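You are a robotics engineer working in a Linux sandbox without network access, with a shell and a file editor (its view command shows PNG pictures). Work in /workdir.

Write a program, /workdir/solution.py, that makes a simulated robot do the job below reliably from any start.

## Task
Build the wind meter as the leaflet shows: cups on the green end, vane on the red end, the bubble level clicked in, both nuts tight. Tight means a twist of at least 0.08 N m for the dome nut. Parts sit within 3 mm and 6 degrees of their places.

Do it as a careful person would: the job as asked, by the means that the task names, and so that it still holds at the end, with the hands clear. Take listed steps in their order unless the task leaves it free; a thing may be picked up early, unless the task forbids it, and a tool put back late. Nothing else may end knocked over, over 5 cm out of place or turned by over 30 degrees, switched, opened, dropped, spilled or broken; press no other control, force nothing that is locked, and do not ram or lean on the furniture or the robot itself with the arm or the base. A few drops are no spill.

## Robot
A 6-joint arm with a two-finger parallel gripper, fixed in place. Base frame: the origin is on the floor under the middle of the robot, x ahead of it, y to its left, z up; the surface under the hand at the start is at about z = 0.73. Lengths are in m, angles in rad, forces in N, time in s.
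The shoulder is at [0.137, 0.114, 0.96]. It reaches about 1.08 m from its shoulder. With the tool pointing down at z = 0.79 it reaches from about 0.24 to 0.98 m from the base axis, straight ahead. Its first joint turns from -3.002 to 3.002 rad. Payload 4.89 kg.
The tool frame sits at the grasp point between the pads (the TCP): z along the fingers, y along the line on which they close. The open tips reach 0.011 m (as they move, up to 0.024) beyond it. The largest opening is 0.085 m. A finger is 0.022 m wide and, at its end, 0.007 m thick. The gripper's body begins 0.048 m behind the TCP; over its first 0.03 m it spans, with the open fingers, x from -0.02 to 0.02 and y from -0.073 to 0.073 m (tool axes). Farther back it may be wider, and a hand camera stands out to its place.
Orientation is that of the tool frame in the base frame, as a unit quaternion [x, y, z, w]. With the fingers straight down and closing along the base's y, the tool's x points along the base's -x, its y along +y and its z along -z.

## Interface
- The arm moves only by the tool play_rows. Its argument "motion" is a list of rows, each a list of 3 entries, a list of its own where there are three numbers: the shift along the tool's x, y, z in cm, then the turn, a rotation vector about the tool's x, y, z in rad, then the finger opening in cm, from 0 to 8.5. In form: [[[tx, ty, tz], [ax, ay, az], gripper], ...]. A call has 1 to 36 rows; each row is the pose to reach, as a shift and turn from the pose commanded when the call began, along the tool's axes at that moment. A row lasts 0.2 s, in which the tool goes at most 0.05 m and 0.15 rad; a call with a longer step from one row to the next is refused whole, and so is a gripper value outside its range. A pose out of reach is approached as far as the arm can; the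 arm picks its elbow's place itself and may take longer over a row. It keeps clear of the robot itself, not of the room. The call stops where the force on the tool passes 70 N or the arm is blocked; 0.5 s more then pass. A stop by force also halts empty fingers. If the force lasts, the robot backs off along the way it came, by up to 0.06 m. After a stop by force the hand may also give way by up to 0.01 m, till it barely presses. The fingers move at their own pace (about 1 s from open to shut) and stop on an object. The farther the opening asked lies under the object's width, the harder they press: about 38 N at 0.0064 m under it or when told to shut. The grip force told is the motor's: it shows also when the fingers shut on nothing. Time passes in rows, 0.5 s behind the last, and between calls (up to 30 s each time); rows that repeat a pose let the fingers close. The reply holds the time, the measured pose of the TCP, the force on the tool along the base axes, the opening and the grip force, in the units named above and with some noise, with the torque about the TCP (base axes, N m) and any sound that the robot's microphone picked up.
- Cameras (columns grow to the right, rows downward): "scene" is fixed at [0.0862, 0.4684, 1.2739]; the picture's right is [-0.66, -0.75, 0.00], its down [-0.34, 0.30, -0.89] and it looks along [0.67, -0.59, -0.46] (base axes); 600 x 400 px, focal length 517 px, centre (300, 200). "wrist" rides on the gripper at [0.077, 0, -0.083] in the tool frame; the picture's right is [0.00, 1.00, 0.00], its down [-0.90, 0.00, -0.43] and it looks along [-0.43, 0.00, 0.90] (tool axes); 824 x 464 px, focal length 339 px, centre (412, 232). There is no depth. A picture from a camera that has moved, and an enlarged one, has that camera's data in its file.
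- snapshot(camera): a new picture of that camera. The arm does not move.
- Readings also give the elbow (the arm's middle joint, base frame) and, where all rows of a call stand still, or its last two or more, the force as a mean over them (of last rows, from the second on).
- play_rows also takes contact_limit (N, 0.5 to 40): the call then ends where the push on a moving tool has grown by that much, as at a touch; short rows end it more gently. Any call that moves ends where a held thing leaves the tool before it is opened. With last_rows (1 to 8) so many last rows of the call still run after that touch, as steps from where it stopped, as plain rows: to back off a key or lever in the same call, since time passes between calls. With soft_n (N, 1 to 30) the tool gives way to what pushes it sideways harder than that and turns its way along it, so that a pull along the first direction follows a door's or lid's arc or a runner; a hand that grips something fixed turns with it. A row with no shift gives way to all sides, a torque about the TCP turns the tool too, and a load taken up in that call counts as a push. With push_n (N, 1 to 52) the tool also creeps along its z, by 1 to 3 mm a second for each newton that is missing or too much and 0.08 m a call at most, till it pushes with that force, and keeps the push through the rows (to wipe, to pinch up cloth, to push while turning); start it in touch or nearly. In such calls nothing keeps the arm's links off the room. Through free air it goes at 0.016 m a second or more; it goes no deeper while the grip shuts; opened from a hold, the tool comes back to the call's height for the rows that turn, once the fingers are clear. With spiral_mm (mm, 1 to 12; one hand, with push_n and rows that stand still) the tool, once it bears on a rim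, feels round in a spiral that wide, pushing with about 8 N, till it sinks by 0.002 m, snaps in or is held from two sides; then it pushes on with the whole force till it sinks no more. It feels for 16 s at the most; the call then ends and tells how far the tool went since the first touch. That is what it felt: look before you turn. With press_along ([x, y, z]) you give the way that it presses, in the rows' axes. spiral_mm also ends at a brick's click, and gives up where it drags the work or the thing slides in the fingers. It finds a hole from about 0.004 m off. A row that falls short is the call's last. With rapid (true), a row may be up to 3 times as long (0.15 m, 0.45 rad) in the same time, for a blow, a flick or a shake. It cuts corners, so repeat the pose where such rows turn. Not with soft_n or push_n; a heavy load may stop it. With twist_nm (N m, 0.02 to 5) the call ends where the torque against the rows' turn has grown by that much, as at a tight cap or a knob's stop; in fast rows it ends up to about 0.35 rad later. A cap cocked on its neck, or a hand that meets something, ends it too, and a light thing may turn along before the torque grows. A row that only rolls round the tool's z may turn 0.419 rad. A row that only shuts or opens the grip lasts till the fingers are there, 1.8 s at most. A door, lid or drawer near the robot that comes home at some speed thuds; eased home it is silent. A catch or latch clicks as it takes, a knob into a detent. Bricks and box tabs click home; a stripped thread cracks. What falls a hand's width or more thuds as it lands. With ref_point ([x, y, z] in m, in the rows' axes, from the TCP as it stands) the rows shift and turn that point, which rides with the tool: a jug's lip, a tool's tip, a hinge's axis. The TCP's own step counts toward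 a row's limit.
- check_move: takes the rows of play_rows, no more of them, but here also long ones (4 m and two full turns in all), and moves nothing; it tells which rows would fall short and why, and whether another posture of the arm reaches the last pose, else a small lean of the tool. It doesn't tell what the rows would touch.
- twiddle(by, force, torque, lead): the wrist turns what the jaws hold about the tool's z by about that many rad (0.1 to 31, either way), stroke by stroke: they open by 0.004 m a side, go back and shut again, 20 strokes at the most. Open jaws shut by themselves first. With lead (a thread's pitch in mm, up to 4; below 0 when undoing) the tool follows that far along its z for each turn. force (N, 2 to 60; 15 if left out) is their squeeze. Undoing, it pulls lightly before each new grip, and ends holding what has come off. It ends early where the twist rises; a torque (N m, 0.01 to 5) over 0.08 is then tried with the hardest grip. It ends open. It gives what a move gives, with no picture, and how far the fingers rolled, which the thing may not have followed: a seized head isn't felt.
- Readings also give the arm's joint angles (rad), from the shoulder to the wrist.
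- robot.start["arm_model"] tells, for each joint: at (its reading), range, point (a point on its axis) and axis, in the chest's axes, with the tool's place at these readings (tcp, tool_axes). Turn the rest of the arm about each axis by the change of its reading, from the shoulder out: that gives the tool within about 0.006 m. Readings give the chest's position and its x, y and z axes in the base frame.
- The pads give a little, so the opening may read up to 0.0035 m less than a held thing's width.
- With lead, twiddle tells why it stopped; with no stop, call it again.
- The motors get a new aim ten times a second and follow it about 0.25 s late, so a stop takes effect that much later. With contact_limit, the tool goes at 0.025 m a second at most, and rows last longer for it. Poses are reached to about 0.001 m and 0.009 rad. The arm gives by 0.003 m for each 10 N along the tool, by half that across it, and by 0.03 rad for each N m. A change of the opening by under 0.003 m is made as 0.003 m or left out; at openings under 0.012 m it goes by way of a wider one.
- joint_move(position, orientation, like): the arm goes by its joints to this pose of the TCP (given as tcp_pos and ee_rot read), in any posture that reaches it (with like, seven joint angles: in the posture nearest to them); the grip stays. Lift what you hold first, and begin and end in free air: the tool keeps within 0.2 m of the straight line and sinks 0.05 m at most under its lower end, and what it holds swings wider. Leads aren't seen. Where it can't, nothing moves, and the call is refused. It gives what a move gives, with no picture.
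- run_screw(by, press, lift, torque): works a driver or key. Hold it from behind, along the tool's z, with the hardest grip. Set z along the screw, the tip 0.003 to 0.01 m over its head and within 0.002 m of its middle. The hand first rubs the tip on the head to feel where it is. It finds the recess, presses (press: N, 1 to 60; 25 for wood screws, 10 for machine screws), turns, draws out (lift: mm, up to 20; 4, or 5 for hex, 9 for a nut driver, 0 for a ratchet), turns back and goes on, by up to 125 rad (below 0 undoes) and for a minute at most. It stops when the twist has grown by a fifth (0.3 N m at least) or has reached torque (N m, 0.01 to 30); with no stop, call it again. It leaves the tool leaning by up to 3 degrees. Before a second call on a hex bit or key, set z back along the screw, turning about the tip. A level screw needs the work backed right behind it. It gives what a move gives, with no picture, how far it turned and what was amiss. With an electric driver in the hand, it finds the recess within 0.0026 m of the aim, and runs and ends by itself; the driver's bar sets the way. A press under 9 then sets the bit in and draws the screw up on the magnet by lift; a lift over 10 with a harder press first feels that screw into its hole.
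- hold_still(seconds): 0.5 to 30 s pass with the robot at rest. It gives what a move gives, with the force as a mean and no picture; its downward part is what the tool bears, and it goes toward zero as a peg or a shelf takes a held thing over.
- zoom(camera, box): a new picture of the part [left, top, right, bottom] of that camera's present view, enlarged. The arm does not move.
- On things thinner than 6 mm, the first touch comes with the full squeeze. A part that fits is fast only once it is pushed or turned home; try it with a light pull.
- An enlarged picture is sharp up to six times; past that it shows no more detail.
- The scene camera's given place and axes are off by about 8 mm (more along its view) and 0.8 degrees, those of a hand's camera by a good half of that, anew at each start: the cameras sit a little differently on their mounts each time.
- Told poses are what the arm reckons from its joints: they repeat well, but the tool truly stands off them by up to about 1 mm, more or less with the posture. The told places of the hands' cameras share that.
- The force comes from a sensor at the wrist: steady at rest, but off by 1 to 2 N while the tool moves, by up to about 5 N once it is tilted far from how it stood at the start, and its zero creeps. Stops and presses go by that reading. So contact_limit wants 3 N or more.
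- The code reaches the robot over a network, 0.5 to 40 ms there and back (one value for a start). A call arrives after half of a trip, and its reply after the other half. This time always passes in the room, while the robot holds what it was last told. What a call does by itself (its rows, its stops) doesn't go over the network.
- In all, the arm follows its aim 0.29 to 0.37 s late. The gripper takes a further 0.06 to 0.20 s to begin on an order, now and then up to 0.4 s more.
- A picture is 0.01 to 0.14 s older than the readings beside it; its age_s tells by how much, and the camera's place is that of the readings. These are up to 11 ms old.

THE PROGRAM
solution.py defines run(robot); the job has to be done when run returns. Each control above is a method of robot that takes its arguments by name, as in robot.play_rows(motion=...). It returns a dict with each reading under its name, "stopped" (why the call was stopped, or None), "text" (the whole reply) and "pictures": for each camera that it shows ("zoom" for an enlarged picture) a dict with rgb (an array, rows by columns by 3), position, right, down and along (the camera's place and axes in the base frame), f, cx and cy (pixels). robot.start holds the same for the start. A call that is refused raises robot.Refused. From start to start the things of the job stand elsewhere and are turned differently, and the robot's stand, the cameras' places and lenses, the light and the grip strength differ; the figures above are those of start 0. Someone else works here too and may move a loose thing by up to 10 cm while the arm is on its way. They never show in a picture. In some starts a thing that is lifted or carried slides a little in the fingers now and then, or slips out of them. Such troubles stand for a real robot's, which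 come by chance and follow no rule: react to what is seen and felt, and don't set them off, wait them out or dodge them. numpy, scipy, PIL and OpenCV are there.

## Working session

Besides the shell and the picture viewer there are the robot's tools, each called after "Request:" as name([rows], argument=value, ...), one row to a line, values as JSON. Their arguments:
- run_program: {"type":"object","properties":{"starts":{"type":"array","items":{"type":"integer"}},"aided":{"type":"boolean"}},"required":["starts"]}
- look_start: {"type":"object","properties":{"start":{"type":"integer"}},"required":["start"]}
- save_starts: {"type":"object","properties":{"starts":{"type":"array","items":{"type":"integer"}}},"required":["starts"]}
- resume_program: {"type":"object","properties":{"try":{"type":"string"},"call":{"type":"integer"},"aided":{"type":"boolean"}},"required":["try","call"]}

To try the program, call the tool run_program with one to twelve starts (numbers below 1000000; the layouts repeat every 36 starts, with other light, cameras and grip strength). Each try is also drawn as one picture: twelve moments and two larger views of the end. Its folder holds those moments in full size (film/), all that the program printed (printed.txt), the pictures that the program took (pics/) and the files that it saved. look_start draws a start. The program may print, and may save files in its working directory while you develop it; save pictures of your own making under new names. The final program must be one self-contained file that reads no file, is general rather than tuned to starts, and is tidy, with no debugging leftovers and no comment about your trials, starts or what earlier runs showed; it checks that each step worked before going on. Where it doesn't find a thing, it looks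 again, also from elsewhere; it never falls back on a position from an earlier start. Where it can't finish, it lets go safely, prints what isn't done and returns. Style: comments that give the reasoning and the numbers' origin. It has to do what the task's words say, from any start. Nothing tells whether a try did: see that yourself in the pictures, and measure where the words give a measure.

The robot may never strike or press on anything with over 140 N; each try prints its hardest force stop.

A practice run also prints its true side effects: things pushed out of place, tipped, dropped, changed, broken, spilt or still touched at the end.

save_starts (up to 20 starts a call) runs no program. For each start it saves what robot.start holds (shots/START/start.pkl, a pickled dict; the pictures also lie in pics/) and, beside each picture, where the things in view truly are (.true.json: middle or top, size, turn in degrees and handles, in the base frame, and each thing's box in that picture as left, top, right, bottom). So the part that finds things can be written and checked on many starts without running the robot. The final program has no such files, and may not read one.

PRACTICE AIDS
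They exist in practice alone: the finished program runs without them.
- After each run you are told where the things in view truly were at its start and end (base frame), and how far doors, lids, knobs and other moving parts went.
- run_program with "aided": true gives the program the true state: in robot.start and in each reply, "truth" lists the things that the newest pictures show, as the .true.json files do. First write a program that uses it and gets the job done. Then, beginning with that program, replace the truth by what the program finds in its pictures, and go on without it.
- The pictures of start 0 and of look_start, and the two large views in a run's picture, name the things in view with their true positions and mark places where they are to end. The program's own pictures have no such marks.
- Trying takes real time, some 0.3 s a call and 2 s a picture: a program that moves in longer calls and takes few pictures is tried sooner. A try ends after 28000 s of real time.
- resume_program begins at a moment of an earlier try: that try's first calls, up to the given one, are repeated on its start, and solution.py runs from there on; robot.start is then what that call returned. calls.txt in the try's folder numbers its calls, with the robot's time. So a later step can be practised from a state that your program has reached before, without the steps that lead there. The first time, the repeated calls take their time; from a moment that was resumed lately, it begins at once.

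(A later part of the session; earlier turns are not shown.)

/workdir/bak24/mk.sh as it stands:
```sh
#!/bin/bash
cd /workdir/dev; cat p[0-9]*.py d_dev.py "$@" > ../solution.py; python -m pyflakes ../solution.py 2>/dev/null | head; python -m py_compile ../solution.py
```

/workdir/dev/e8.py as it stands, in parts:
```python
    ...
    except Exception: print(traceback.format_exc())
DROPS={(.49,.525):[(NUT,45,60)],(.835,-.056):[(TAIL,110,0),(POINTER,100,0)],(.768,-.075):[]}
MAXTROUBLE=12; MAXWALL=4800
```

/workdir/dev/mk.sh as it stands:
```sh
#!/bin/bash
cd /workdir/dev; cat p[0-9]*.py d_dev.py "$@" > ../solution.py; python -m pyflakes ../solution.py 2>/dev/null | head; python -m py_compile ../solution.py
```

```bash
cd /workdir/dev && cat d_dev.py t15.py lg.sh; ./mk.sh e8.py; time python t15.py 8 6 2>&1 | tail -20
```

```text
# ---- development harness ----
import pickle, time, os, re, traceback
np.set_printoptions(precision=2, suppress=True, linewidth=200)
def show(T): return np.r_[T[:3,3]*1e3,Rotation.from_matrix(T[:3,:3]).as_euler('ZYX',degrees=True)].round(1)
class Cap(BaseException): pass
MAXCALLS=1500; MAXWALL=4500; T0=time.monotonic()
class Spy:
    def __init__(s,r): s._r=r; s.start=r.start; s.Refused=r.Refused; s.n=0; s.clock=0
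    def __getattr__(s,k):
        f=getattr(s._r,k)
        def g(**kw):
            if s.n>MAXCALLS or time.monotonic()-T0>MAXWALL: print('CAP REACHED'); raise Cap()
            s.n+=1; r=f(**kw); s.clock=r.get('clock',s.clock)
            extra=[l for l in r['text'].split('\n') if l.strip() and not re.match(r'\s*(clock|tcp_pos|ee_rot|ft_|grip_w|grasp_f|joint angles|elbow|chest|mean force|zoom|picture|joints allow)',l)]
            extra=[l for l in extra if not l.startswith('stops so far')]
            if extra and k!='zoom' and VERBOSE: print('      [%d %s]'%(s.n,k),re.sub('the force on the tool changed.*?tool got','CONTACT',' | '.join(extra))[:300])
            return r
        return g
VERBOSE=True
_print=print; LOG=[]
def print(*a,**k):
    if not LOG: LOG.append(open('log.txt','w'))
    _print(*a,file=LOG[0],flush=True)
    if str(a[0]).startswith('Trouble'):
        TROUBLES[0]+=1
        if TROUBLES[0]>=MAXTROUBLE: raise Cap()
TROUBLES=[0]; MAXTROUBLE=99
TILES=[0]
def tile(label,views,shape,place,size=330):
    TILES[0]+=1; print('      tile',TILES[0],label)
    for i,v in enumerate(views):
        im=(255*(v.rgb/255.)**.65).astype(np.uint8); uv=v.project(apply(place,v.outline(shape,place,400)[0]))
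        a=v.project(apply(place,shape.skin)); lo,hi=np.maximum(a.min(0),0),np.minimum(a.max(0),v.size); c=(lo+hi)/2; k=size/((hi-lo).max()*1.25+10)
        M=np.array([[-k,0,size/2+k*c[0]],[0,-k,size/2+k*c[1]]]); im=cv2.warpAffine(im,M,(size,size),flags=cv2.INTER_CUBIC)
        for x,y in np.round(uv@M[:,:2].T+M[:,2]).astype(int):
            if 0<=x<size and 0<=y<size: im[y,x]=(255,0,255)
        cv2.putText(im,'%d %s'%(TILES[0],label),(2,12),0,.42,(255,255,0)); cv2.imwrite('t%03d_%d.jpg'%(TILES[0],i),im[...,::-1],[1,93])

def dump_held(job,v,kind):
    pickle.dump(dict(png=cv2.imencode('.png',v.rgb)[1],told=v.told,camera=v.camera,hand=v.hand,opening=v.opening,focal=v.focal,centre=v.centre,
        name=job.held.shape.name,place=job.held.place,down=job.down,kind=kind),open('held_%04d.pkl'%job.arm.robot.n,'wb'))
def save_state(job):
    """pickles the job without reference to its classes"""
    seen={}
    def enc(o):
        if isinstance(o,Shape): return ('#shape',o.name)
        if isinstance(o,Spy): return ('#robot',)
        if isinstance(o,list) and o and isinstance(o[0],View): return []
        if type(o).__name__ in globals() and type(o) is globals()[type(o).__name__] and hasattr(o,'__dict__'):
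            if id(o) in seen: return ('#ref',id(o))
            seen[id(o)]=1; return ('#obj',id(o),type(o).__name__,{k:enc(v) for k,v in o.__dict__.items() if not callable(v) or isinstance(v,Spy)})
        if isinstance(o,list): return [enc(v) for v in o]
        if isinstance(o,tuple): return ('#tuple',[enc(v) for v in o])
        if isinstance(o,dict): return ('#dict',[(enc(k),enc(v)) for k,v in o.items()])
        return o
    pickle.dump(enc(job),open('state_%d.pkl'%job.arm.robot.n,'wb'))
def load_state(f,spy):
    seen={}; shapes={v.name:v for v in list(globals().values()) if isinstance(v,Shape)}
    def dec(o):
        if isinstance(o,list): return [dec(v) for v in o]
        if isinstance(o,tuple):
            if o[0]=='#shape': return shapes[o[1]]
            if o[0]=='#robot': return spy
            if o[0]=='#ref': return seen[o[1]]
            if o[0]=='#tuple': return tuple(dec(v) for v in o[1])
            if o[0]=='#dict': return {dec(k):dec(v) for k,v in o[1]}
            x=seen[o[1]]=object.__new__(globals()[o[2]])
            for k,v in o[3].items(): setattr(x,k,dec(v))
            return x
        return o
    spy.n=int(re.findall(r'state_(\d+)',f)[0]); return dec(pickle.load(open(f,'rb')))
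def resume_state(spy,pattern):
    import glob
    best=None
    for f in glob.glob('/workdir/runs/'+pattern):
        job=load_state(f,spy); d=length(job.arm.place[:3,3]-spy.start['tcp_pos'])
        if best is None or d<best[0]: best=(d,f)
    print('resumed',best); job=load_state(best[1],spy); Thing.score=1.0
    fresh=object.__new__(Job); Bench.__init__,old=(lambda *a:None),Bench.__init__; Job.__init__(fresh,spy); Bench.__init__=old
    for e,f in zip(job.ends,fresh.ends): e.heights=f.heights
    for o,f in [(job,fresh)]+list(zip(job.ends,fresh.ends)):
        for k,v in f.__dict__.items():
            if k not in o.__dict__: setattr(o,k,v)
    for k in ('refuted','first_views','astray'): job.__dict__.setdefault(k,[])
    return job
"""offline smoke test of the planning: perfect robot, stubbed vision"""
exec(open('/workdir/dev/tl.py').read())
import re,traceback,builtins
VERB='-v' in sys.argv
def print(*a,**k):
    if VERB or str(a[0]).startswith(('==','Trouble','   bring','   turned','!!','   lay','   drag [')): builtins.print(*[x for x in a],**k)
def tile(*a,**k): pass
def dump_held(*a): pass
def locate(views,shape,place,*a,**k): return place,.9
def fit(views,shape,place,*a,**k): return place,.9
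search=fit
def rate_places(views,shape,places,*a,**k):
    r=np.zeros(len(places)); r[len(places)//2 if shape is not NUT else 7]=1; return r
class Fake:
    class Refused(Exception): pass
    def __init__(s,n):
        s.start=start_of(n); s.P=pose(Rotation.from_quat(s.start['ee_rot']).as_matrix(),s.start['tcp_pos']); s.flip=False; s.w=.085; s.cmd=.085; s.n=0; s.t=0; s.pics=0
        s.mount=inverse(s.P)@told_camera(s.start['pictures']['wrist']); s.j=np.array(s.start['joint angles']); s.tw=0
    def reply(s,**k):
        s.n+=1
        return dict(dict(tcp_pos=s.P[:3,3].copy(),ee_rot=Rotation.from_matrix(s.P[:3,:3]).as_quat(),ft_force=[0,0,0],grip_width=s.w,text='snap',stopped=None),**{'joint angles':s.j},**k)
    def setp(s,P):
        s.P=P; j=s.arm.solve(P,s.flip)
        if j is None: print('!! out of reach',show(P),s.flip)
        else:
            if np.abs(j-s.j[s.arm.real]).max()>1 and not s.jump: print('!! joint jump',j,s.j[s.arm.real])
            s.j=s.j.copy(); s.j[s.arm.real]=j
        s.jump=False
    jump=False
    def play_rows(s,motion,**k):
        P0=s.P; last=SAME; assert len(motion)<=36
        for t,a,g in motion:
            M=pose(turn(a)[:3,:3],np.array(t)/100); d=inverse(last)@M; last=M
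            assert length(d[:3,3])<=.05 and length(turn_vector(d))<=.15,show(d); assert 0<=g<=8.5
            s.setp(P0@M); s.t+=.2
        g/=100; s.t+=.6
        if abs(g-s.cmd)>1e-6:
            s.w=max(g+.007,.006)-(.001 if g==0 else 0) if g<s.cmd and length(last[:3,3])<1e-6 else g; s.cmd=g
        return s.reply()
    def zoom(s,camera,box):
        C=s.P@s.mount; s.pics+=1; s.n+=1
        return dict(pictures=dict(zoom=dict(rgb=np.zeros((20,30,3),np.uint8),position=C[:3,3],right=C[:3,0],down=C[:3,1],along=C[:3,2],f=339,cx=15,cy=10)))
    def joint_move(s,position,orientation,like):
        s.flip=like[s.arm.real[4]]<0; s.jump=True; s.setp(pose(Rotation.from_quat(orientation).as_matrix(),position)); return s.reply()
    def twiddle(s,**k):
        s.tw+=1; s.w=s.cmd=.032; return s.reply(**{'fingers rolled':19,'stopped':None if s.tw%2 else 'twist'})
for n in [int(a) for a in sys.argv[1:] if a[0]!='-']:
    rb=Fake(n); job=Job(rb); rb.arm=job.arm; cor,job.mat,things=pickle.load(open(f'/tmp/k{n}.pkl','rb'))
    job.things=[Thing(SH[a],b) for a,b in things]
    job.things += [Thing(BEARING_STAND, raised(t.place, -ORIGIN_HEIGHT[BEARING])) for t in job.all(BEARING)]
    for t in job.things:
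        if t.shape in PEGGED and job.holders(t): t.place=shift([*t.place[:2,3],.7645])@turn(heading(t.place[:3,0])*Z)
    for end in job.ends: end.tip = apply(job.cross_arm.place @ end.offset, end.top * Z)
    job.survey_again=lambda s=0: job.overview(s)
    def drag(part,job=job):
        Hands.drag_clear(job,part); part.place=shift((job.arm.place[:3,3]-apply(part.place,BOWL))*(1,1,0))@part.place
    job.drag_clear=drag
    job.lower=lambda seat,*a,job=job: job.arm.move(job.hand_for(seat))
    def bh(end,job=job,st={}):
        Job.bearing_height(job,end); st[id(end)]=st.get(id(end),0)+1; return [.036,.003,0][min(st[id(end)],3)-1]
    job.bearing_height=bh
    job.overview(); t0=time.time(); print('==',n,[round(np.degrees(np.arctan2(t.place[2,1],t.place[2,2]))) for t in job.all(CUP)])
    try:
        for st in job.steps()[1:]:
            t1=time.time(); job.attempt(*st[1:]); print('#',st[0],rb.n,round(rb.t),round(time.time()-t1,1))
            if time.time()-t1>15: print('!! slow',st[0],round(time.time()-t1))
        job.withdraw()
    except Exception: print('!!',st[0],traceback.format_exc()[-700:])
    print('== calls',rb.n,'pics',rb.pics,'t',round(rb.t),'cpu',round(time.time()-t0))
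#!/bin/bash
# compact log: lg.sh run
head -3000 /workdir/runs/$1/log.txt | sed -E 's/stops so far: [0-9]+, the hardest at [0-9]+ N( \| )?//; s/\(the readings are from after.*//; s/np.float64//g; s/ +/ /g; s/\[ /[/g; s/ \]/]/g; s/-0\. /0 /g; s/\. / /g' | grep -vE '^ \[[0-9]+ [a-z_]+\] $' | grep -v '^ tile' | cut -c1-${2:-220}
/workdir/dev/p7_hand.py:358: UserWarning: Gimbal lock detected. Setting third angle to zero since it is not possible to uniquely determine all angles.
  choice = self.choose_grip(part, grips, places, 10 * MM)
== 8 [0, 28, 114]
   lay nearer wind cup [765.87 121.25 750.   100.21  -2.6   28.44] [602.48 246.67 747.99  11.57  -7.49  65.  ] [ 747.51  180.26  768.73 -130.82    1.67 -153.51]
   turned -90.0 0.042 [0 0 0] None []
   turned 25.960903192794586 0.042 [0 0 0] None []
== calls 633 pics 154 t 794 cpu 48
== 6 [68, 95, 83]
   lay nearer wind cup [335.64 707.52 749.42  56.37  -7.88  94.55] [447.49 340.81 742.78 122.41 -12.66  90.  ] [322.04 712.54 773.64 146.99  -4.51 172.1 ]
!! slow plug the first cup in 17
   lay nearer wind cup [277.44 620.64 739.34  79.42 -15.82  83.14] [392.5  398.28 742.78 -61.1  -12.66  90.  ] [ 281.77  672.48  773.18  -59.77   -8.02 -163.94]
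   turned -90.0 0.042 [0 0 0] None []
   lay nearer wind cup [391.44 876.7  737.66 -50.8   -5.07  68.42] [ 465.84  377.11  742.78 -151.1   -12.66   90.  ] [432.85 830.85 760.56 -83.68  15.05 162.24]
   turned -119.99999999999999 0.042 [0 0 0] None []
   turned 25.834352669896216 0.042 [0 0 0] None []
== calls 697 pics 170 t 909 cpu 70
real	1m59.198s
user	1m58.831s
sys	0m0.194s
```

```bash
cd /workdir/dev && sed -i 's/(.768,-.075):\[\]}/(.768,-.075):[],(.818,-.075):[]}/' e8.py && grep -n DROPS= e8.py && ./mk.sh e8.py
```

```text
27:DROPS={(.49,.525):[(NUT,45,60)],(.835,-.056):[(TAIL,110,0),(POINTER,100,0)],(.768,-.075):[],(.818,-.075):[]}
```

Request:
run_program(starts=[8,6])

```text
start 8: the program ran to its end; ended at 1228 s after 543 calls; force stops 0; side effects: none; picture: runs/027_start8/film.png
truly, at the start (base frame, m): cross arm on its foot middle [0.835, -0.056, 0.806], turned -99.0 degrees; speed sensor middle [0.967, -0.015, 0.742], turned 33.0 degrees; tall housing middle [0.671, 0.004, 0.763], turned 28.0 degrees; ball bearing middle [0.703, 0.105, 0.752], turned -90.0 degrees; cup hub middle [0.646, 0.219, 0.749], turned -26.0 degrees; wind cup middle [0.874, 0.279, 0.744], turned -40.0 degrees; wind cup middle [0.85, 0.176, 0.764], turned 90.0 degrees; wind cup middle [0.76, 0.15, 0.752], turned 100.0 degrees; direction sensor middle [0.689, -0.099, 0.742], turned -100.0 degrees; short housing middle [0.956, -0.348, 0.752], turned 55.0 degrees; ball bearing middle [0.703, -0.255, 0.752], turned -90.0 degrees; vane hub middle [0.64, -0.174, 0.749], turned -133.0 degrees; vane tail middle [0.806, -0.34, 0.783], turned -90.0 degrees; vane pointer middle [0.881, -0.317, 0.761], turned -90.0 degrees; dome nut middle [0.685, 0.157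, 0.747], turned -120.0 degrees; dome nut middle [0.642, -0.065, 0.747], turned 158.0 degrees
truly, at the end (base frame, m): cross arm on its foot middle [0.833, -0.058, 0.806], turned -101.0 degrees; tall housing middle [0.855, 0.055, 0.815], turned 41.0 degrees; cup hub middle [0.646, 0.219, 0.749], turned -26.0 degrees; wind cup middle [0.873, 0.279, 0.744], turned -40.0 degrees; wind cup middle [0.85, 0.176, 0.764], turned 90.0 degrees; wind cup middle [0.759, 0.149, 0.751], turned 101.0 degrees; short housing middle [0.812, -0.171, 0.804], turned 68.0 degrees; ball bearing middle [0.855, 0.054, 0.875], turned -68.0 degrees; vane hub middle [0.855, 0.055, 0.854], turned -112.0 degrees; vane tail middle [0.705, -0.404, 0.769], turned -89.0 degrees; vane pointer middle [0.72, 0.291, 0.744], turned -34.0 degrees; dome nut middle [0.685, 0.157, 0.747], turned -120.0 degrees; dome nut middle [0.642, -0.065, 0.747], turned 158.0 degrees; bubble level middle [0.833, -0.058, 0.796], turned 37.0 degrees; left bearing peg middle [0.703, 0.105, 0.745], turned -90.0 degrees; green kit board middle [0.798, -0.075, 0.734], turned -90.0 degrees
GAVE UP 7 the vane hub is not in sight

start 6: the program ran to its end; ended at 1210 s after 534 calls; force stops 0; side effects: none; picture: runs/027_start6/film.png
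truly, at the start (base frame, m): cross arm on its foot middle [0.49, 0.525, 0.806], turned -45.0 degrees; speed sensor middle [0.529, 0.662, 0.742], turned 17.0 degrees; tall housing middle [0.151, 0.625, 0.763], turned 78.0 degrees; ball bearing middle [0.281, 0.571, 0.752], turned -45.0 degrees; cup hub middle [0.211, 0.542, 0.749], turned -14.0 degrees; wind cup middle [0.417, 0.848, 0.738], turned -55.0 degrees; wind cup middle [0.36, 0.74, 0.751], turned 57.0 degrees; wind cup middle [0.289, 0.66, 0.75], turned 79.0 degrees; direction sensor middle [0.43, 0.325, 0.742], turned 19.0 degrees; short housing middle [0.759, 0.438, 0.752], turned 93.0 degrees; ball bearing middle [0.536, 0.317, 0.752], turned -45.0 degrees; vane hub middle [0.69, 0.515, 0.749], turned 16.0 degrees; vane tail middle [0.669, 0.329, 0.783], turned -45.0 degrees; vane pointer middle [0.705, 0.399, 0.761], turned -45.0 degrees; dome nut middle [0.294, 0.45, 0.747], turned -159.0 degrees; dome nut middle [0.628, 0.189, 0.747], turned 41.0 degrees
truly, at the end (base frame, m): cross arm on its foot middle [0.488, 0.523, 0.806], turned -48.0 degrees; tall housing middle [0.411, 0.608, 0.815], turned 61.0 degrees; cup hub middle [0.211, 0.542, 0.749], turned -14.0 degrees; wind cup middle [0.417, 0.848, 0.738], turned -55.0 degrees; wind cup middle [0.36, 0.74, 0.751], turned 57.0 degrees; wind cup middle [0.289, 0.661, 0.75], turned 79.0 degrees; short housing middle [0.566, 0.439, 0.804], turned 106.0 degrees; ball bearing middle [0.411, 0.608, 0.876], turned -16.0 degrees; vane hub middle [0.411, 0.608, 0.854], turned 27.0 degrees; vane tail middle [0.669, 0.329, 0.783], turned -45.0 degrees; vane pointer middle [0.705, 0.398, 0.761], turned -45.0 degrees; dome nut middle [0.409, 0.346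, 0.747], turned 135.0 degrees; dome nut middle [0.628, 0.189, 0.747], turned 41.0 degrees; bubble level middle [0.488, 0.523, 0.796], turned -56.0 degrees; left bearing peg middle [0.282, 0.571, 0.745], turned -45.0 degrees; cup holder middle [0.339, 0.712, 0.75], turned 135.0 degrees
GAVE UP 7 the vane hub is not in sight
```

```bash
cd /workdir/dev && ./lg.sh 027_start8 200 | sed -n '/^## 7/,$p' | head -120
```

```text
## 7 press the green end's bearing on call 199 t 458.3 wall 454
 seen ball bearing 0.91 [703.8 106.7 748.4 0 0 -0.] moved [-0.8 0.5 -0.6 0 0 0.]
 grip 9.5 [0 0 24.2 180 0 180.] 8
 took 18.8 [-0.51 0.54 0.89] [0 0.4 0.1 -0.1 -0.2 0.]
 gripped 0.9 [0.1 0.6 0 0 0 -0.]
 tip 0.94 [854.4 59.4 873.2] moved [0.36 -0.19 0.03]
 in hand 0.96 [0 0 -0.1 0 -0.1 0.] 0.96 [0 0 -0.1 0 -0.6 0.] 18.8
 [216 play_rows] stopped in row 7: CONTACT
 push 0.5 [-0.76 0.61 4.21] [0.41 0.52] 0.0188 ['[-0.06, 0.02, 0.01]']
 push 0.3 [-1.51 1.07 9.24] [0.61 0.72] 0.0188 ['[-0.08, 0.08, 0.0]']
 push -0.2 [-0.73 2.6 12.84] [0.51 0.12] 0.0188 ['[-0.04, 0.04, 0.01]']
 eased 0.1 [-0.02 0.32 1.46] [0.51 -0.18] 0.0188
 bearing 0.89 [0.1 0.3 37 0 0 -0.]
 seen vane hub 0.69 [641.4 -172.6 737.6 -132.5 0 0.] moved [0.3 -0.3 -0.4 -0.1 0 0.]
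 grip 9.5 [0 0 40.9 -75 0 180.] 1
 took 14.5 [-0.16 0.26 1.] [-0.1 0.3 -0.4 0.1 0.2 0.2]
 gripped 0.6 [-0.1 -0.7 0.1 0.1 0 0.]
 tip 0.93 [854.8 59.3 873.2] moved [0.45 -0.12 -0.01]
 in hand 0.56 [0 0 -0.1 0 0 0.] 0.68 [-0.1 0 -0.7 0 -2.2 0.] 14.5
 [242 play_rows] stopped in row 7: CONTACT
 lowered [0 -0.3 0.3 -0.2 0.1 -0.2] [1.2 0.4 1.6]
 stroke False 6.000000000000001 [-0.26 0.06 6.1]
 push 1.2 [-0.45 1.2 7.52] [-0.66 -0.68] 0.0145 ['[0.03, -0.06, 0.02]']
 push 1.1 [-0.98 1.02 10.65] [-0.56 -0.48] 0.0145 ['[0.04, 0.01, 0.02]']
 push 0.4 [-0.01 2.09 14.98] [0.34 -0.48] 0.0139 ['[0.14, 0.07, 0.03]']
 push 0.1 [0.87 3.99 19.25] [0.24 -0.28] 0.0139 ['[0.27, 0.07, 0.01]']
 push -0.6 [0.79 5.81 22.31] [-0.16 -0.28] 0.0139 ['[0.33, 0.11, -0.01]']
 push -2.2 [0.21 7.95 23.55] [0.44 0.12] 0.0139 ['[0.24, 0.09, -0.01]']
 push -4.2 [1.02 8.36 24.95] [0.24 -0.18] 0.0139 ['[0.33, 0.12, 0.0]']
 eased -3.1 [0.94 -0.6 5.41] [-0.16 -0.78] 0.0139
 stroke False 6.000000000000001 [-0.14 -0.78 1.83]
 push 1.9 [-0.17 0.6 8.44] [-0.16 -0.48] 0.0139 ['[0.03, 0.01, 0.01]']
 push 1.3 [-0.43 1.25 11.84] [0.04 0.02] 0.0139 ['[0.01, 0.07, 0.03]']
 push 0.9 [-0.15 3.59 16.74] [-0.06 0.52] 0.0139 ['[0.07, 0.06, 0.01]']
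 push 0.7 [-0.87 5.84 20.26] [0.94 0.72] 0.0139 ['[0.22, 0.04, -0.02]']
 push 0.0 [1.35 7.34 23.42] [0.64 0.32] 0.0139 ['[0.24, 0.02, 0.01]']
 push -2.1 [-0.02 8.37 24.92] [0.74 0.02] 0.0139 ['[0.27, -0.03, 0.0]']
 push -4.0 [1.24 8.53 25.44] [0.74 -0.08] 0.0139 ['[0.23, -0.14, 0.02]']
 eased -3.1 [2.07 0.46 5.5] [0.64 -0.88] 0.0139
 stroke True 0.0 [0.83 -0.88 -3.28]
 push 27.0 [1.91 1.53 8.02] [0.5 -0.72] 0.0139 ['[-0.2, -0.02, 0.01]']
 push 26.8 [-0.13 2.77 11.21] [0.8 -0.42] 0.0139 ['[-0.17, 0.06, 0.0]']
 push 26.4 [0.23 5.03 15.65] [1.2 0.18] 0.0139 ['[-0.11, 0.08, 0.01]']
 push 26.3 [0.81 7.01 19.71] [1.1 -0.22] 0.0139 ['[0.1, -0.07, 0.02]']
 push 25.5 [1.01 8.57 22.58] [0.8 0.08] 0.0139 ['[0.15, -0.07, 0.01]']
 push 24.7 [1.66 9.74 25.27] [0.9 -0.02] 0.0139 ['[0.22, -0.04, 0.0]']
 push 23.0 [1.2 10.78 26.84] [1.1 -0.02] 0.0139 ['[0.19, -0.09, 0.01]']
 push 19.8 [1.58 10.18 27.02] [1.2 -0.92] 0.0139 ['[0.22, 0.08, 0.01]']
 push 15.4 [1.47 9.73 27.2] [1.5 -0.62] 0.0139 ['[0.31, 0.1, 0.02]']
 push 9.5 [1.97 9.46 26.97] [1 -1.62] 0.0139 ['[0.25, 0.0, 0.02]']
 push 7.7 [1.47 10.19 27.24] [1.2 -1.82] 0.0139 ['[0.05, -0.05, 0.03]']
 push 5.5 [2.27 10.41 27.09] [1.3 -1.92] 0.0139 ['[0.12, 0.1, 0.04]']
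 push 3.2 [2.17 11.05 27.99] [1.4 -1.22] 0.0139 ['[0.17, 0.16, 0.03]']
 push 0.9 [2.29 11.57 28.36] [1.5 -1.22] 0.0139 ['[0.16, 0.12, 0.02]']
 push -0.5 [2.14 12.02 29.62] [1.7 -1.52] 0.0139 ['[0.12, 0.19, 0.01]']
 push -0.9 [2.09 13.24 33.4] [1.9 -1.12] 0.0139 ['[0.03, 0.23, -0.03]']
 push -1.2 [2.73 14.73 37.16] [2 -0.82] 0.0139 ['[0.01, 0.27, -0.04]']
 push -1.3 [3.39 16.46 40.99] [2.3 -1.02] 0.0139 ['[0.07, 0.25, -0.05]']
 push -1.4 [3.94 18.71 45.84] [2.5 -1.22] 0.0139 ['[0.12, 0.32, -0.04]']
 eased -0.1 [1.74 -1.03 7.16] [0.9 -1.82] 0.0139
 eased 0.1 [-0.27 0.09 7.09] [0.8 -2.02] 0.0139
 eased 0.1 [1.13 2.33 6.75] [0.7 -2.22] 0.0139
 drawn [1.2 0.54 6.68] 15.36 0.0139
 drawn [1.14 2.91 11.04] 17.81 0.0139
 drawn [2.91 4.44 15.42] 21.23 0.0139
 drawn [1.24 4.01 15.46] 21.89 0.0139
 drawn [0.04 6.26 17.52] 23.15 0.0139
Trouble: a hub binds on the shaft
 again 9 of 10 [('vane poin', (0.44))]
 tip 0.8 [855.1 56.2 873.2] moved [-1.48 2.01 0.02]
 bearing 0.25 [0 -0.1 23.6 0 0 -0.]
Trouble: the ball bearing did not stay on its shaft
 again 10 of 11 [('vane poin', (0.42)), ('vane tail', (0.33)), ('ball bear', (0.29))]
 seen ball bearing 0.92 [704.5 -254 748.4 0 0 0.] moved [0 0.4 -0.5 0 0 0.]
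 grip 9.5 [0 0 24.2 150 0 -180.] 10
 took 18.8 [-0.34 1.08 0.47] [-1.2 0.3 0.1 0 -0.3 0.1]
 gripped 0.9 [0 0.4 0 0 0 -0.]
 tip 0.87 [855.2 56.2 873.2] moved [0.09 -0.04 0.03]
 in hand 0.94 [0 0 0 0 -0.1 -0.] 0.95 [0 0 0 0 -0.5 -0.] 18.8
 [369 play_rows] stopped in row 7: CONTACT
 push 0.2 [-0.82 1.12 5.71] [-0.15 -0.41] 0.0188 ['[-0.14, 0.09, 0.02]']
 push 0.0 [-1.22 1.62 9.4] [0.05 -0.11] 0.0188 ['[-0.11, 0.06, 0.02]']
 push -0.7 [-0.82 3.03 11.68] [0.15 -0.01] 0.0188 ['[-0.06, 0.06, 0.0]']
 push -4.0 [1.05 3.84 12.26] [-0.05 -0.51] 0.0185 ['[0.02, 0.08, 0.07]']
 eased -3.9 [0.62 0.45 1.45] [0.05 -0.41] 0.0185
 bearing 0.69 [0.2 -0.3 35.9 0 0 0.]
 hunt vane hub 0.23 [819 -155.5] 0.19 [787.2 -140.4 760.5 2.6 31.3 7.7]
 hunt vane hub 0.23 [858.9 44.6] 0.19 [843.5 32.4 750.2 6.4 34.5 1.9]
 hunt vane hub 0.16 [882.8 104.6] 0.28 [887.8 106 755.1 -106 75.3 164.7]
 hunt vane hub 0.15 [896.9 -7.4] 0.21 [893 0.6 760.9 -37.3 58.5 157.]
Trouble: the vane hub is not in sight
 again 8 of 10 [('ball bear', (0.41))]
 tip 0.91 [855.6 55.9 873.2] moved [0.4 -0.27 -0.06]
 bearing 0.77 [0.2 -0.4 35.2 0 0 0.]
 hunt vane hub 0.21 [819 -155.5] 0.22 [819.8 -169 779 -12.5 21.2 -176.6]
 hunt vane hub 0.18 [858.9 46.6] 0.17 [840.7 35.6 752.9 -1 27.9 -4.4]
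 hunt vane hub 0.18 [884.8 108.6] 0.38 [890.9 145.9 753 98.6 79.5 -171.9]
 hunt vane hub 0.17 [878.6 398.6] 0.26 [866.1 395.5 755.9 72.1 89.4 72.1]
Trouble: the vane hub is not in sight
 again 9 of 10 [('ball bear', (0.43))]
 tip 0.95 [855.6 56 873.2] moved [-0.02 0.13 -0.03]
 bearing 0.73 [0.2 -0.4 35.5 0 0 0.]
 hunt vane hub 0.2 [884.8 108.6] 0.26 [887.7 106 755.8 -100.8 74.4 169.8]
 hunt vane hub 0.18 [817 -157.5] 0.24 [829.1 -178.6 766.9 -13.5 30.8 -171.9]
 hunt vane hub 0.17 [846.8 128.6] 0.24 [831.4 144.4 738.8 -4.9 3.4 28.7]
 hunt vane hub 0.14 [896.9 -9.4] 0.15 [877.4 4.6 756.9 -35.2 59 -21.3]
Trouble: the vane hub is not in sight
 again 9 of 10 [('ball bear', (0.42))]
 tip 0.93 [855.6 55.8 873.1] moved [0 -0.23 -0.02]
 bearing 0.72 [0.2 -0.1 35.5 0 0 0.]
 hunt vane hub 0.23 [819 -155.5] 0.19 [787.1 -142.2 760.3 0.8 32.1 7.9]
 hunt vane hub 0.22 [858.9 42.6] 0.17 [843.5 31 750.5 1 34.2 0.2]
 hunt vane hub 0.19 [886.6 410.6] 0.19 [888 421.1 755.8 102.2 80.9 20.3]
 hunt vane hub 0.16 [1036.8 112.7] 0.34 [1025.2 98.4 753.7 90.6 86.6 92.]
Trouble: the vane hub is not in sight
GAVE UP the vane hub is not in sight
```

```bash
cd /workdir/dev && ./lg.sh 027_start6 200 | sed -n '/^## 7/,$p' | head -70
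```

```text
## 7 press the green end's bearing on call 205 t 454.3 wall 440
 seen ball bearing 0.9 [280.7 571.7 748.5 44.6 0 -0.] moved [-0.8 0.7 -0.5 0 0 -0.]
 grip 9.5 [0 0 24.2 -165 0 -180.] 11
 took 18.5 [0.39 0.19 -0.06] [-0.4 0.3 -1.3 0.2 -0.2 -0.1]
 gripped 0.91 [0.1 0.5 0 0 0 0.]
 tip 0.98 [408.6 607.8 874.] moved [0.05 0.34 -0.]
 in hand 0.97 [0 0 0 0 -0.1 0.] 0.97 [0 0 0 0 -0.4 0.] 18.5
 [222 play_rows] stopped in row 7: CONTACT
 push -0.4 [-0.07 -0.44 4.07] [0.05 0.04] 0.0185 ['[-0.06, 0.08, 0.03]']
 push -0.9 [-0.86 -0.71 8.71] [-0.05 0.54] 0.0185 ['[-0.08, 0.09, 0.02]']
 push -1.9 [-2.27 0.9 12.04] [0.55 0.34] 0.0185 ['[0.0, 0.1, 0.03]']
 eased -1.7 [0.48 0.56 0.81] [0.65 0.34] 0.018
 bearing 0.89 [0.6 0.1 35 0 0 -0.]
 seen vane hub 0.65 [689.8 515.5 736.9 15.5 0 -0.] moved [-0.2 0.8 -1.1 -0.3 0 -0.]
 grip 9.6 [0 0 40.9 -165 0 -180.] 11
 took 14.5 [-0.07 -0.38 1.83] [-0.5 0 -1 0.1 0 0.1]
 gripped 0.6 [-0.2 0 0 -0.4 0 -0.]
 tip 0.93 [408.8 608.1 874.1] moved [0.14 0.32 0.04]
 in hand 0.65 [0 0 0 0 -0.2 0.] 0.66 [0 0 0 0 -0.5 0.] 14.5
 [247 play_rows] stopped in row 7: CONTACT
 lowered [0.2 0 -1 0.1 0 0.] [0.4 0.2 0.4]
 stroke False 6.000000000000001 [0.21 0.13 2.79]
 push 1.0 [-0.41 1.76 4.05] [0.42 0.62] 0.0145 ['[0.05, 0.03, 0.02]']
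 push 0.7 [-1.22 -0.11 9.76] [0.22 1.12] 0.0145 ['[-0.11, 0.08, 0.0]']
 push 0.4 [-2.65 1.06 13.5] [0.12 1.02] 0.0145 ['[-0.04, 0.11, 0.01]']
 push -2.6 [-3.03 0.85 13.77] [0.42 1.02] 0.0145 ['[0.04, 0.14, 0.01]']
 push -4.5 [-3.46 0.73 14.] [0.72 1.32] 0.0145 ['[0.01, 0.1, 0.02]']
 eased -4.4 [-0.02 0.96 2.63] [0.72 0.32] 0.0145
 stroke False 6.000000000000001 [0.75 0.22 -2.59]
 push 2.0 [0.16 -0.84 6.36] [0.52 0.42] 0.0145 ['[0.01, -0.01, 0.01]']
 push 1.4 [-1.91 -0.03 11.09] [-0.08 1.22] 0.0145 ['[0.0, 0.03, 0.01]']
 push 0.2 [-2.67 1.38 13.77] [0.32 1.02] 0.0145 ['[-0.02, 0.09, 0.02]']
 push -1.8 [-2.16 2.21 13.26] [0.62 0.62] 0.0145 ['[0.0, 0.12, 0.02]']
 push -3.9 [-2.65 2.07 14.26] [0.92 0.52] 0.0145 ['[0.0, 0.13, 0.01]']
 eased -3.8 [2.52 0.35 0.69] [0.82 0.42] 0.0145
 eased -3.8 [0.79 0.12 0.02] [0.92 0.42] 0.0145
 stroke True 0.0 [0.99 0.25 -8.38]
 push 22.0 [-0.76 -0.36 6.44] [0.04 0.56] 0.0145 ['[-0.05, -0.01, 0.03]']
 push 21.7 [-1.69 -0.01 10.23] [-0.16 0.96] 0.0145 ['[-0.02, 0.02, 0.01]']
 push 20.9 [-2.62 1.57 13.72] [0.24 0.86] 0.0145 ['[0.06, 0.07, 0.01]']
 push 18.3 [-2.55 1.97 14.35] [0.14 0.76] 0.0145 ['[0.06, 0.08, 0.02]']
 push 13.4 [-2.92 2.2 14.61] [0.34 0.86] 0.0145 ['[0.06, 0.06, 0.02]']
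 push 8.2 [-2.04 3.94 14.78] [0.14 0.46] 0.0145 ['[0.04, 0.02, 0.03]']
 push 5.7 [-2.55 3.19 14.84] [0.14 0.86] 0.0145 ['[-0.01, 0.12, 0.02]']
 push 3.5 [-2.77 2.59 15.] [0.24 0.66] 0.0145 ['[0.04, 0.1, 0.02]']
 push 1.5 [-3.46 3.39 15.22] [0.64 0.46] 0.0145 ['[0.04, 0.1, 0.03]']
 push -0.9 [-2.4 3.16 15.16] [0.54 0.46] 0.0145 ['[0.05, 0.1, 0.02]']
 push -2.6 [-4.15 2.61 18.16] [0.54 1.16] 0.0145 ['[-0.08, 0.11, 0.01]']
 push -2.8 [-5.63 3.86 22.57] [0.64 1.36] 0.0145 ['[-0.08, 0.14, -0.01]']
 push -2.7 [-7.44 5.53 26.92] [1.04 1.16] 0.0145 ['[-0.09, 0.14, -0.02]']
 push -2.8 [-8.27 7.96 32.08] [0.94 1.16] 0.0145 ['[-0.04, 0.14, -0.01]']
 eased -2.1 [1.8 1.8 3.3] [0.94 0.66] 0.0145
 eased -2.1 [0.38 0.62 3.24] [0.94 0.66] 0.0145
 drawn [-0.22 0.3 -0.51] 5.45 0.0145
 drawn [-1.44 1.8 -0.84] 5.1 0.0145
 drawn [2.06 0.41 -1.18] 6.95 0.0145
 drawn [0.06 -0.2 -0.12] 8.52 0.014
 drawn [-0.66 3.69 -0.08] 9.1 0.014
Trouble: a hub binds on the shaft
 again 9 of 10 []
 tip 0.94 [409.6 608 874.] moved [-2.37 -0.95 0.01]
 bearing 0.24 [0.1 0 22.4 0 0 -0.]
Trouble: the ball bearing did not stay on its shaft
 again 10 of 11 [('ball bear', (0.32))]
 seen ball bearing 0.92 [535.6 317.4 748.2 44.6 0 -0.] moved [-0.3 0.7 -0.8 0 0 -0.]
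 grip 9.5 [0 0 24.2 150 0 -180.] 14
 took 18.7 [0.23 -0.11 0.09] [-0.8 -0.3 0 0.1 0 -0.1]
 gripped 0.91 [0.2 0.1 0.1 0 0 -0.]
 tip 0.92 [409.9 608.2 874.1] moved [0.32 0.21 0.01]
 in hand 0.96 [0 0 0 0 -0.1 0.] 0.96 [0 0 -0.1 0 -0.6 0.] 18.7
```

```bash
cd /workdir/dev && for s in 8 6; do ./lg.sh 026_start$s 170 | sed -n '/^## 8/,$p' | grep -v '^ push' | head -34; echo; done; grep -n "HUB_FACE\b\|BOSS_WIDTH" p2_kit.py | head; diff <(sed -n '/def press_bearing_on/,/def drive/p' ../bak24/p8_job.py 2>/dev/null || sed -n '/def press_bearing_on/,/def drive/p' ../bak24/dev/p8_job.py) <(sed -n '/def press_bearing_on/,/def drive/p' p8_job.py)
```

```text
## 8 press the red end's bearing on call 293 t 566.7 wall 835
 in hand 0.45 [0 0.1 0 0 0 -0.] 0.59 [0 0.1 -0.5 0 -2.4 -0.] 13.9
 [297 play_rows] stopped in row 11: CONTACT
 seen ball bearing 0.93 [704.3 -253.7 748.9 0 0 0.] moved [-0.7 0.1 -0.1 0 0 0.]
 grip 9.5 [0 0 24.2 150 0 -180.] 9
 took 18.8 [-0.07 0.67 1.] [-0.4 0.6 -0.1 -0.1 -0.1 -0.]
 gripped 0.9 [0.5 0.7 0 0 0 -0.]
 tip 0.97 [817.2 -169.6 851.5] moved [-0.89 -1.75 0.03]
 in hand 0.95 [0 0 0 0 -0.1 0.] 0.95 [0 0 0 0 -0.4 0.] 18.8
 [315 play_rows] stopped in row 7: CONTACT
 eased -0.1 [0.52 -0.21 1.19] [0.56 0.01] 0.0188
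 bearing 0.91 [0.4 0.2 36.8 0 0 -0.]
 seen cup hub 0.79 [646.4 220.3 738.1 -26.3 0 0.] moved [-0.5 -0.5 0.1 0.1 0 0.]
 grip 9.5 [0 0 40.9 -150 0 180.] 5
 took 14.5 [0.6 0.3 0.] [0.3 0.1 0.2 0 -0.3 -0.1]
 gripped 0.61 [0.2 0.1 -0.2 -0.2 0 0.]
 tip 0.97 [817.8 -169.6 851.4] moved [0.59 0 -0.09]
 in hand 0.68 [0 0 0.1 0 -0.2 -0.] 0.69 [-0.1 0 0.2 0 -0.4 -0.] 14.5
 [341 play_rows] stopped in row 8: CONTACT
 lowered [0.3 0.2 -0.5 0.2 -0.1 0.2] [0.3 0.4 1.1]
 stroke False 6.000000000000001 [0.35 -0.13 5.09]
 eased -4.8 [0.26 -0.1 2.95] [0.7 -0.5] 0.0145
 stroke False 6.000000000000001 [0.75 -0.56 -1.2]
 eased -4.5 [3.55 1.47 3.82] [1.7 0.3] 0.0139
 eased -4.5 [1.29 1.29 2.8] [1.8 0.2] 0.0139
 stroke True 0.0 [1.85 0.14 -7.8]
 eased 0.5 [3.29 1.15 5.98] [1.09 0.28] 0.0139
 eased 0.5 [0.45 0.86 4.77] [1.19 0.28] 0.0139
 [382 play_rows] stopped in row 4: CONTACT
 CAUGHT [-0.7 0.2 -3.]
Trouble: there is no free way for the arm
Trouble: there is no free way for the arm
Trouble: there is no free way for the arm
Trouble: there is no free way for the arm

## 8 press the red end's bearing on call 343 t 634.0 wall 856
 in hand 0.52 [0 0 0 0 0.1 -0.] 0.56 [0 0 0 0 0 -0.] 14.5
 [347 play_rows] stopped in row 12: CONTACT
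 seen ball bearing 0.13 [277.6 568.5 747.6 44.6 0 0.] moved [-1.1 1.3 -1.4 0 0 0.]
Trouble: the ball bearing is not where it was
 again 10 of 10 [('dome nut', (0.44)), ('ball bear', (0.34))]
 seen ball bearing 0.16 [535.8 318.2 748 44.6 0 0.] moved [-0.6 0.7 -1 0 0 0.]
Trouble: the ball bearing is not where it was
 again 10 of 10 [('ball bear', (0.29))]
 seen ball bearing 0.15 [272.1 565.9 749.7 44.6 0 0.] moved [5.1 -2.9 0.7 0 0 0.]
Trouble: the ball bearing is not where it was
 again 8 of 10 [('dome nut', (0.31))]
 hunt ball bearing 1.27 [379.1 387.5] 0.92 [380.4 387.7 737.5 8.2 0 0.]
 seen ball bearing 0.85 [380.3 387.6 737.7 8.2 0 -0.] moved [-0.1 -0.1 0.3 0 0 -0.]
 grip 9.5 [0 0 24.2 -165 0 -180.] 10
 took 18.7 [0.04 -0.09 0.72] [0.3 0.2 -0.2 0.1 0 -0.]
 gripped 0.96 [-0.2 0.7 0 0 0 -0.]
 tip 0.99 [566.7 439 851.5] moved [0.35 -0.56 0.04]
 in hand 0.96 [0 0 0 0 0 -0.] 0.96 [0 0 0 0 -0.2 -0.] 18.7
 [426 play_rows] stopped in row 7: CONTACT
 eased -1.9 [1.17 1.93 0.41] [0.36 0.24] 0.0185
 eased -1.9 [0.12 -0.01 0.08] [0.36 0.24] 0.0185
 bearing 0.78 [0.3 0 35.6 0 0 -0.]
 seen cup hub 0.81 [210.3 541.9 737.9 -14.3 0 -0.] moved [0.1 -0.1 -0.1 -0.1 0 -0.]
 grip 9.6 [0 0 40.9 -105 0 180.] 6
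 took 14.5 [-0.18 -0.49 0.41] [0 -0.2 0.1 0 0.2 0.]
 gripped 0.63 [0 0.2 -0.2 0.2 0 0.]
 tip 0.94 [567 439.2 851.6] moved [0.28 0.24 0.08]
 in hand 0.65 [0 0 0.1 0 -0.1 -0.] 0.69 [-0.1 0 0.2 0 -0.2 -0.] 14.5
 [454 play_rows] stopped in row 7: CONTACT
 lowered [0 -0.3 -0.9 -0.3 0.3 -0.2] [-0.2 -0.4 0.3]
 stroke False 6.000000000000001 [-0.18 -0.23 3.5]
 eased -5.0 [0.02 1.61 2.66] [0.71 0.08] 0.0145
 eased -5.0 [-0.41 -1.22 1.14] [0.91 0.58] 0.0145

9:HUB_FACE = 16 * MM          # the face with the sockets
10:BOSS_WIDTH = 15 * MM        # of the boss that stands on that face
34:    mouths = [apply(turn(angle * DEG * Z) @ shift([SOCKET_RADIUS, 0, HUB_FACE]),
27,28c27
<             if arm.feel((end.tip[2] + 6 * MM - bearing.place[2, 3]) * Z, 7, 4 * MM):
<                 print("   CAUGHT", arm.force)    #DEV
---
>             self.draw_off(end.tip[2] + 6 * MM - bearing.place[2, 3])
```

```bash
cd /workdir/dev && cat p2_kit.py
```

```text
# ----------------------------------------------------------------------------------------
# The kit. Sizes are in mm, measured in enlarged pictures of the hand camera. A round part
# has its origin in the middle of its underside. A part with a peg has it where peg and stem
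# cross, with x along the stem and the peg down.
# ----------------------------------------------------------------------------------------

BORE = 3.3                  # radius of every bore; the shafts have 3.0
SOCKET_RADIUS = 13.4 * MM   # from a hub's axis to the middle of a socket
HUB_FACE = 16 * MM          # the face with the sockets
BOSS_WIDTH = 15 * MM        # of the boss that stands on that face
STEM_HALF = 3 * MM          # stems are 6 mm square and rest on the hub's face
PEG_WIDTH = 8 * MM          # along the stem
PEG_DEPTH = 11 * MM         # how far a peg goes into its socket
BOWL = np.array([56, 3, 0]) * MM   # middle of a cup's rim
BOWL_RADIUS = 20 * MM
NOSE_WIDTH = 14 * MM        # of the pointer
HALF_SPAN = 115 * MM        # from the middle of the cross arm to a shaft
BEAM_TOP = 50 * MM
THREAD_PITCH = 1 * MM       # M6


def sensor(name):
    return Shape(name, Solid([(BORE, 0), (13.5, 0), (13.5, 8.5), (BORE, 8.5)], rings=[(13.5, 6.9)]))


def housing(name, top):
    return Shape(name, Solid([(15, 0), (19, 0), (19, 13), (13.5, 21), (13.5, top - 0.8), (12.7, top),
                              (10.3, top), (9.8, top - 0.6), (9.8, top - 3), (BORE, top - 3),
                              (BORE, 12), (15, 12)], rings=[(10.1, top)]))


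def hub(name, sockets):
    """Each socket is given by its direction in degrees and its width."""
    mouths = [apply(turn(angle * DEG * Z) @ shift([SOCKET_RADIUS, 0, HUB_FACE]),
                    np.array([(-1, -1, 0), (1, -1, 0), (1, 1, 0), (-1, 1, 0)]) * (8.6, width, 0) * MM / 2)
              for angle, width in sockets]
    return Shape(name, Solid([(BORE, 0), (21, 0), (21, 15.4), (20.4, 16), (7.5, 16), (7.5, 22), (BORE, 22)],
                             rings=[(20.7, 15.7)], squares=mouths))


def peg(width):
    return Solid([(-2.8, -14.4), (2.8, -14.4), (4, -13.2), (4, 3), (-4, 3), (-4, -13.2)], width)


def shaft(top, place=SAME):
    return Solid([(0, top - 25), (3, top - 25), (3, top - 2), (2, top), (0, top)], place=place)


LEVEL = Shape("bubble level", Solid([(0, 0), (9.9, 0), (9.9, 11.3), (9.2, 12), (0, 12)],
                                    rings=[(3.95, 12), (3.55, 12), (2.3, 12)]))
SPEED_SENSOR = sensor("speed sensor")
DIRECTION_SENSOR = sensor("direction sensor")
TALL_HOUSING = housing("tall housing", 50)
SHORT_HOUSING = housing("short housing", 28)
SEAL_RINGS = [(7.9, 6), (5.05, 6)]
BEARING = Shape("ball bearing", Solid([(BORE, 0), (9.4, 0), (9.4, 5.6), (8.9, 6), (BORE, 6)], rings=SEAL_RINGS))
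CUP_HUB = hub("cup hub", [(0, 8.6), (120, 8.6), (240, 8.6)])
VANE_HUB = hub("vane hub", [(0, 6.6), (180, 11.6)])
NUT = Shape("dome nut", Solid([(3, 0), (12, 0), (12, 10.7)] + arc(13.2, 4.8, 29, 90) + [(0, 12), (3, 12)]))
CUP = Shape("wind cup", peg(8), block(4, 37, -2.8, 2.8, 5.6),
            Solid(arc(20, 0, -90, 0) + arc(18.7, 0, 0, -90), place=shift(BOWL) @ turn(-90 * DEG * X)))
TAIL = Shape("vane tail", peg(11), block(4, 50, -3, 3, 6),
             Solid([(35, -3), (60, -11.3), (98, -11.3), (100, -10.3), (100.7, -8.5), (104.3, 46.5), (103.5, 49),
                    (101, 50.3), (83.5, 50.3), (81.5, 49.5), (35, 3)], 2))
POINTER = Shape("vane pointer", peg(6), block(4, 26, -3, 3, 6),
                Solid([(0, 26), (4.5, 26), (7, 29.3), (7, 42), (4.5, 51.5), (1.5, 57.7), (0, 57.7)],
                      place=turn(90 * DEG * Y)))

HUBS = (CUP_HUB, VANE_HUB)
PEGGED = (CUP, TAIL, POINTER)
BULK = {CUP: BOWL, TAIL: np.array([80, 0, 17]) * MM, POINTER: np.array([36, 0, 0]) * MM}    # bowl, fin and nose
PARTS = [LEVEL, SPEED_SENSOR, DIRECTION_SENSOR, TALL_HOUSING, SHORT_HOUSING, BEARING, BEARING,
         CUP_HUB, VANE_HUB, CUP, CUP, CUP, TAIL, POINTER, NUT, NUT]

# The cross arm has its origin under the middle of its foot and x toward the red end.
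GREEN, RED = shift(-HALF_SPAN * X), shift(HALF_SPAN * X)
SEAT = Solid([(10.5, 50), (12.3, 50), (12.3, 53.8), (10.5, 53.8)])
CROSS_ARM = Shape("cross arm", drum(50, 0, 13), drum(13, 13, 36.5), block(-115, 115, 36.5, 50, 28), SEAT,
                  drum(19.1, 33.5, 50.4, GREEN), drum(3, 50.4, 110.6, GREEN), shaft(135.6, GREEN),
                  drum(19.1, 33.5, 50.4, RED), drum(3, 50.4, 88.6, RED), shaft(113.6, RED))
SHAFT_TIP = Shape("shaft", shaft(0))
LEVEL_SEAT = Shape("seat of the level", SEAT)

# What holds the parts at the start. A rack has its origin on the mat under a socket of its
# rail, with x the way the stems point.
BEARING_STAND = Shape("bearing stand", drum(14.5, 0, 3.5), drum(5.5, 3.5, 11))
CUP_RACK = Shape("cup rack", block(-21, 70, 0, 5, 156), block(-13, 13, 5, 23, 156))
VANE_RACK = Shape("vane rack", block(-21, 78, 0, 5, 110), block(-13, 13, 5, 23, 110))
# An A3 board that leans back by 28 degrees; taking it as steeper errs on the safe side.
LEAFLET = Shape("leaflet", block(0, 3, 0, 305, 425, turn(25 * DEG * Y)), spacing=8 * MM)
FIXTURES = [CROSS_ARM, CUP_RACK, VANE_RACK, LEAFLET]
MAT_TOP, TABLE_TOP = 0.738, 0.730
MAT_HALF = np.array([0.18, 0.41])


# ----------------------------------------------------------------------------------------
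# The hand, as boxes in the tool frame
# ----------------------------------------------------------------------------------------

PAD_HALF = 11 * MM


def tip_reach(opening):
    """How far the tips stand beyond the TCP. They swing on 57 mm links, from 24 mm to 11 mm."""
    return 11 * MM + 57 * MM * (np.sqrt(1 - (opening / 2 / (57 * MM) - 0.103) ** 2) - 0.767)


def hand_boxes(opening):
    """Lower and upper corners: pad, pad holder, knuckle and links of each finger, then the rest."""
    side, tip = opening / 2 / MM, tip_reach(opening) / MM
    finger = [((-11, side, tip - 38), (11, side + 7, tip)),
              ((-8, side + 7, tip - 38), (8, side + 14, tip - 3)),
              ((-14, side, tip - 58), (14, side + 32, tip - 36)),
              ((-20, min(side, 12 + side / 3), -48), (20, min(side + 48, 73), tip - 50))]
    mirrored = [((a[0], -b[1], a[2]), (b[0], -a[1], b[2])) for a, b in finger]
    rest = [((-20, -73, -95), (20, 73, -48)), ((-40, -42, -190), (40, 42, -92)),
            ((-56, -20, -128), (-30, 20, -78)), ((38, -16, -128), (100, 16, -80)),
            ((-65, -65, -305), (65, 65, -180))]
    return np.array(finger + mirrored + rest).transpose(1, 0, 2) * MM
```

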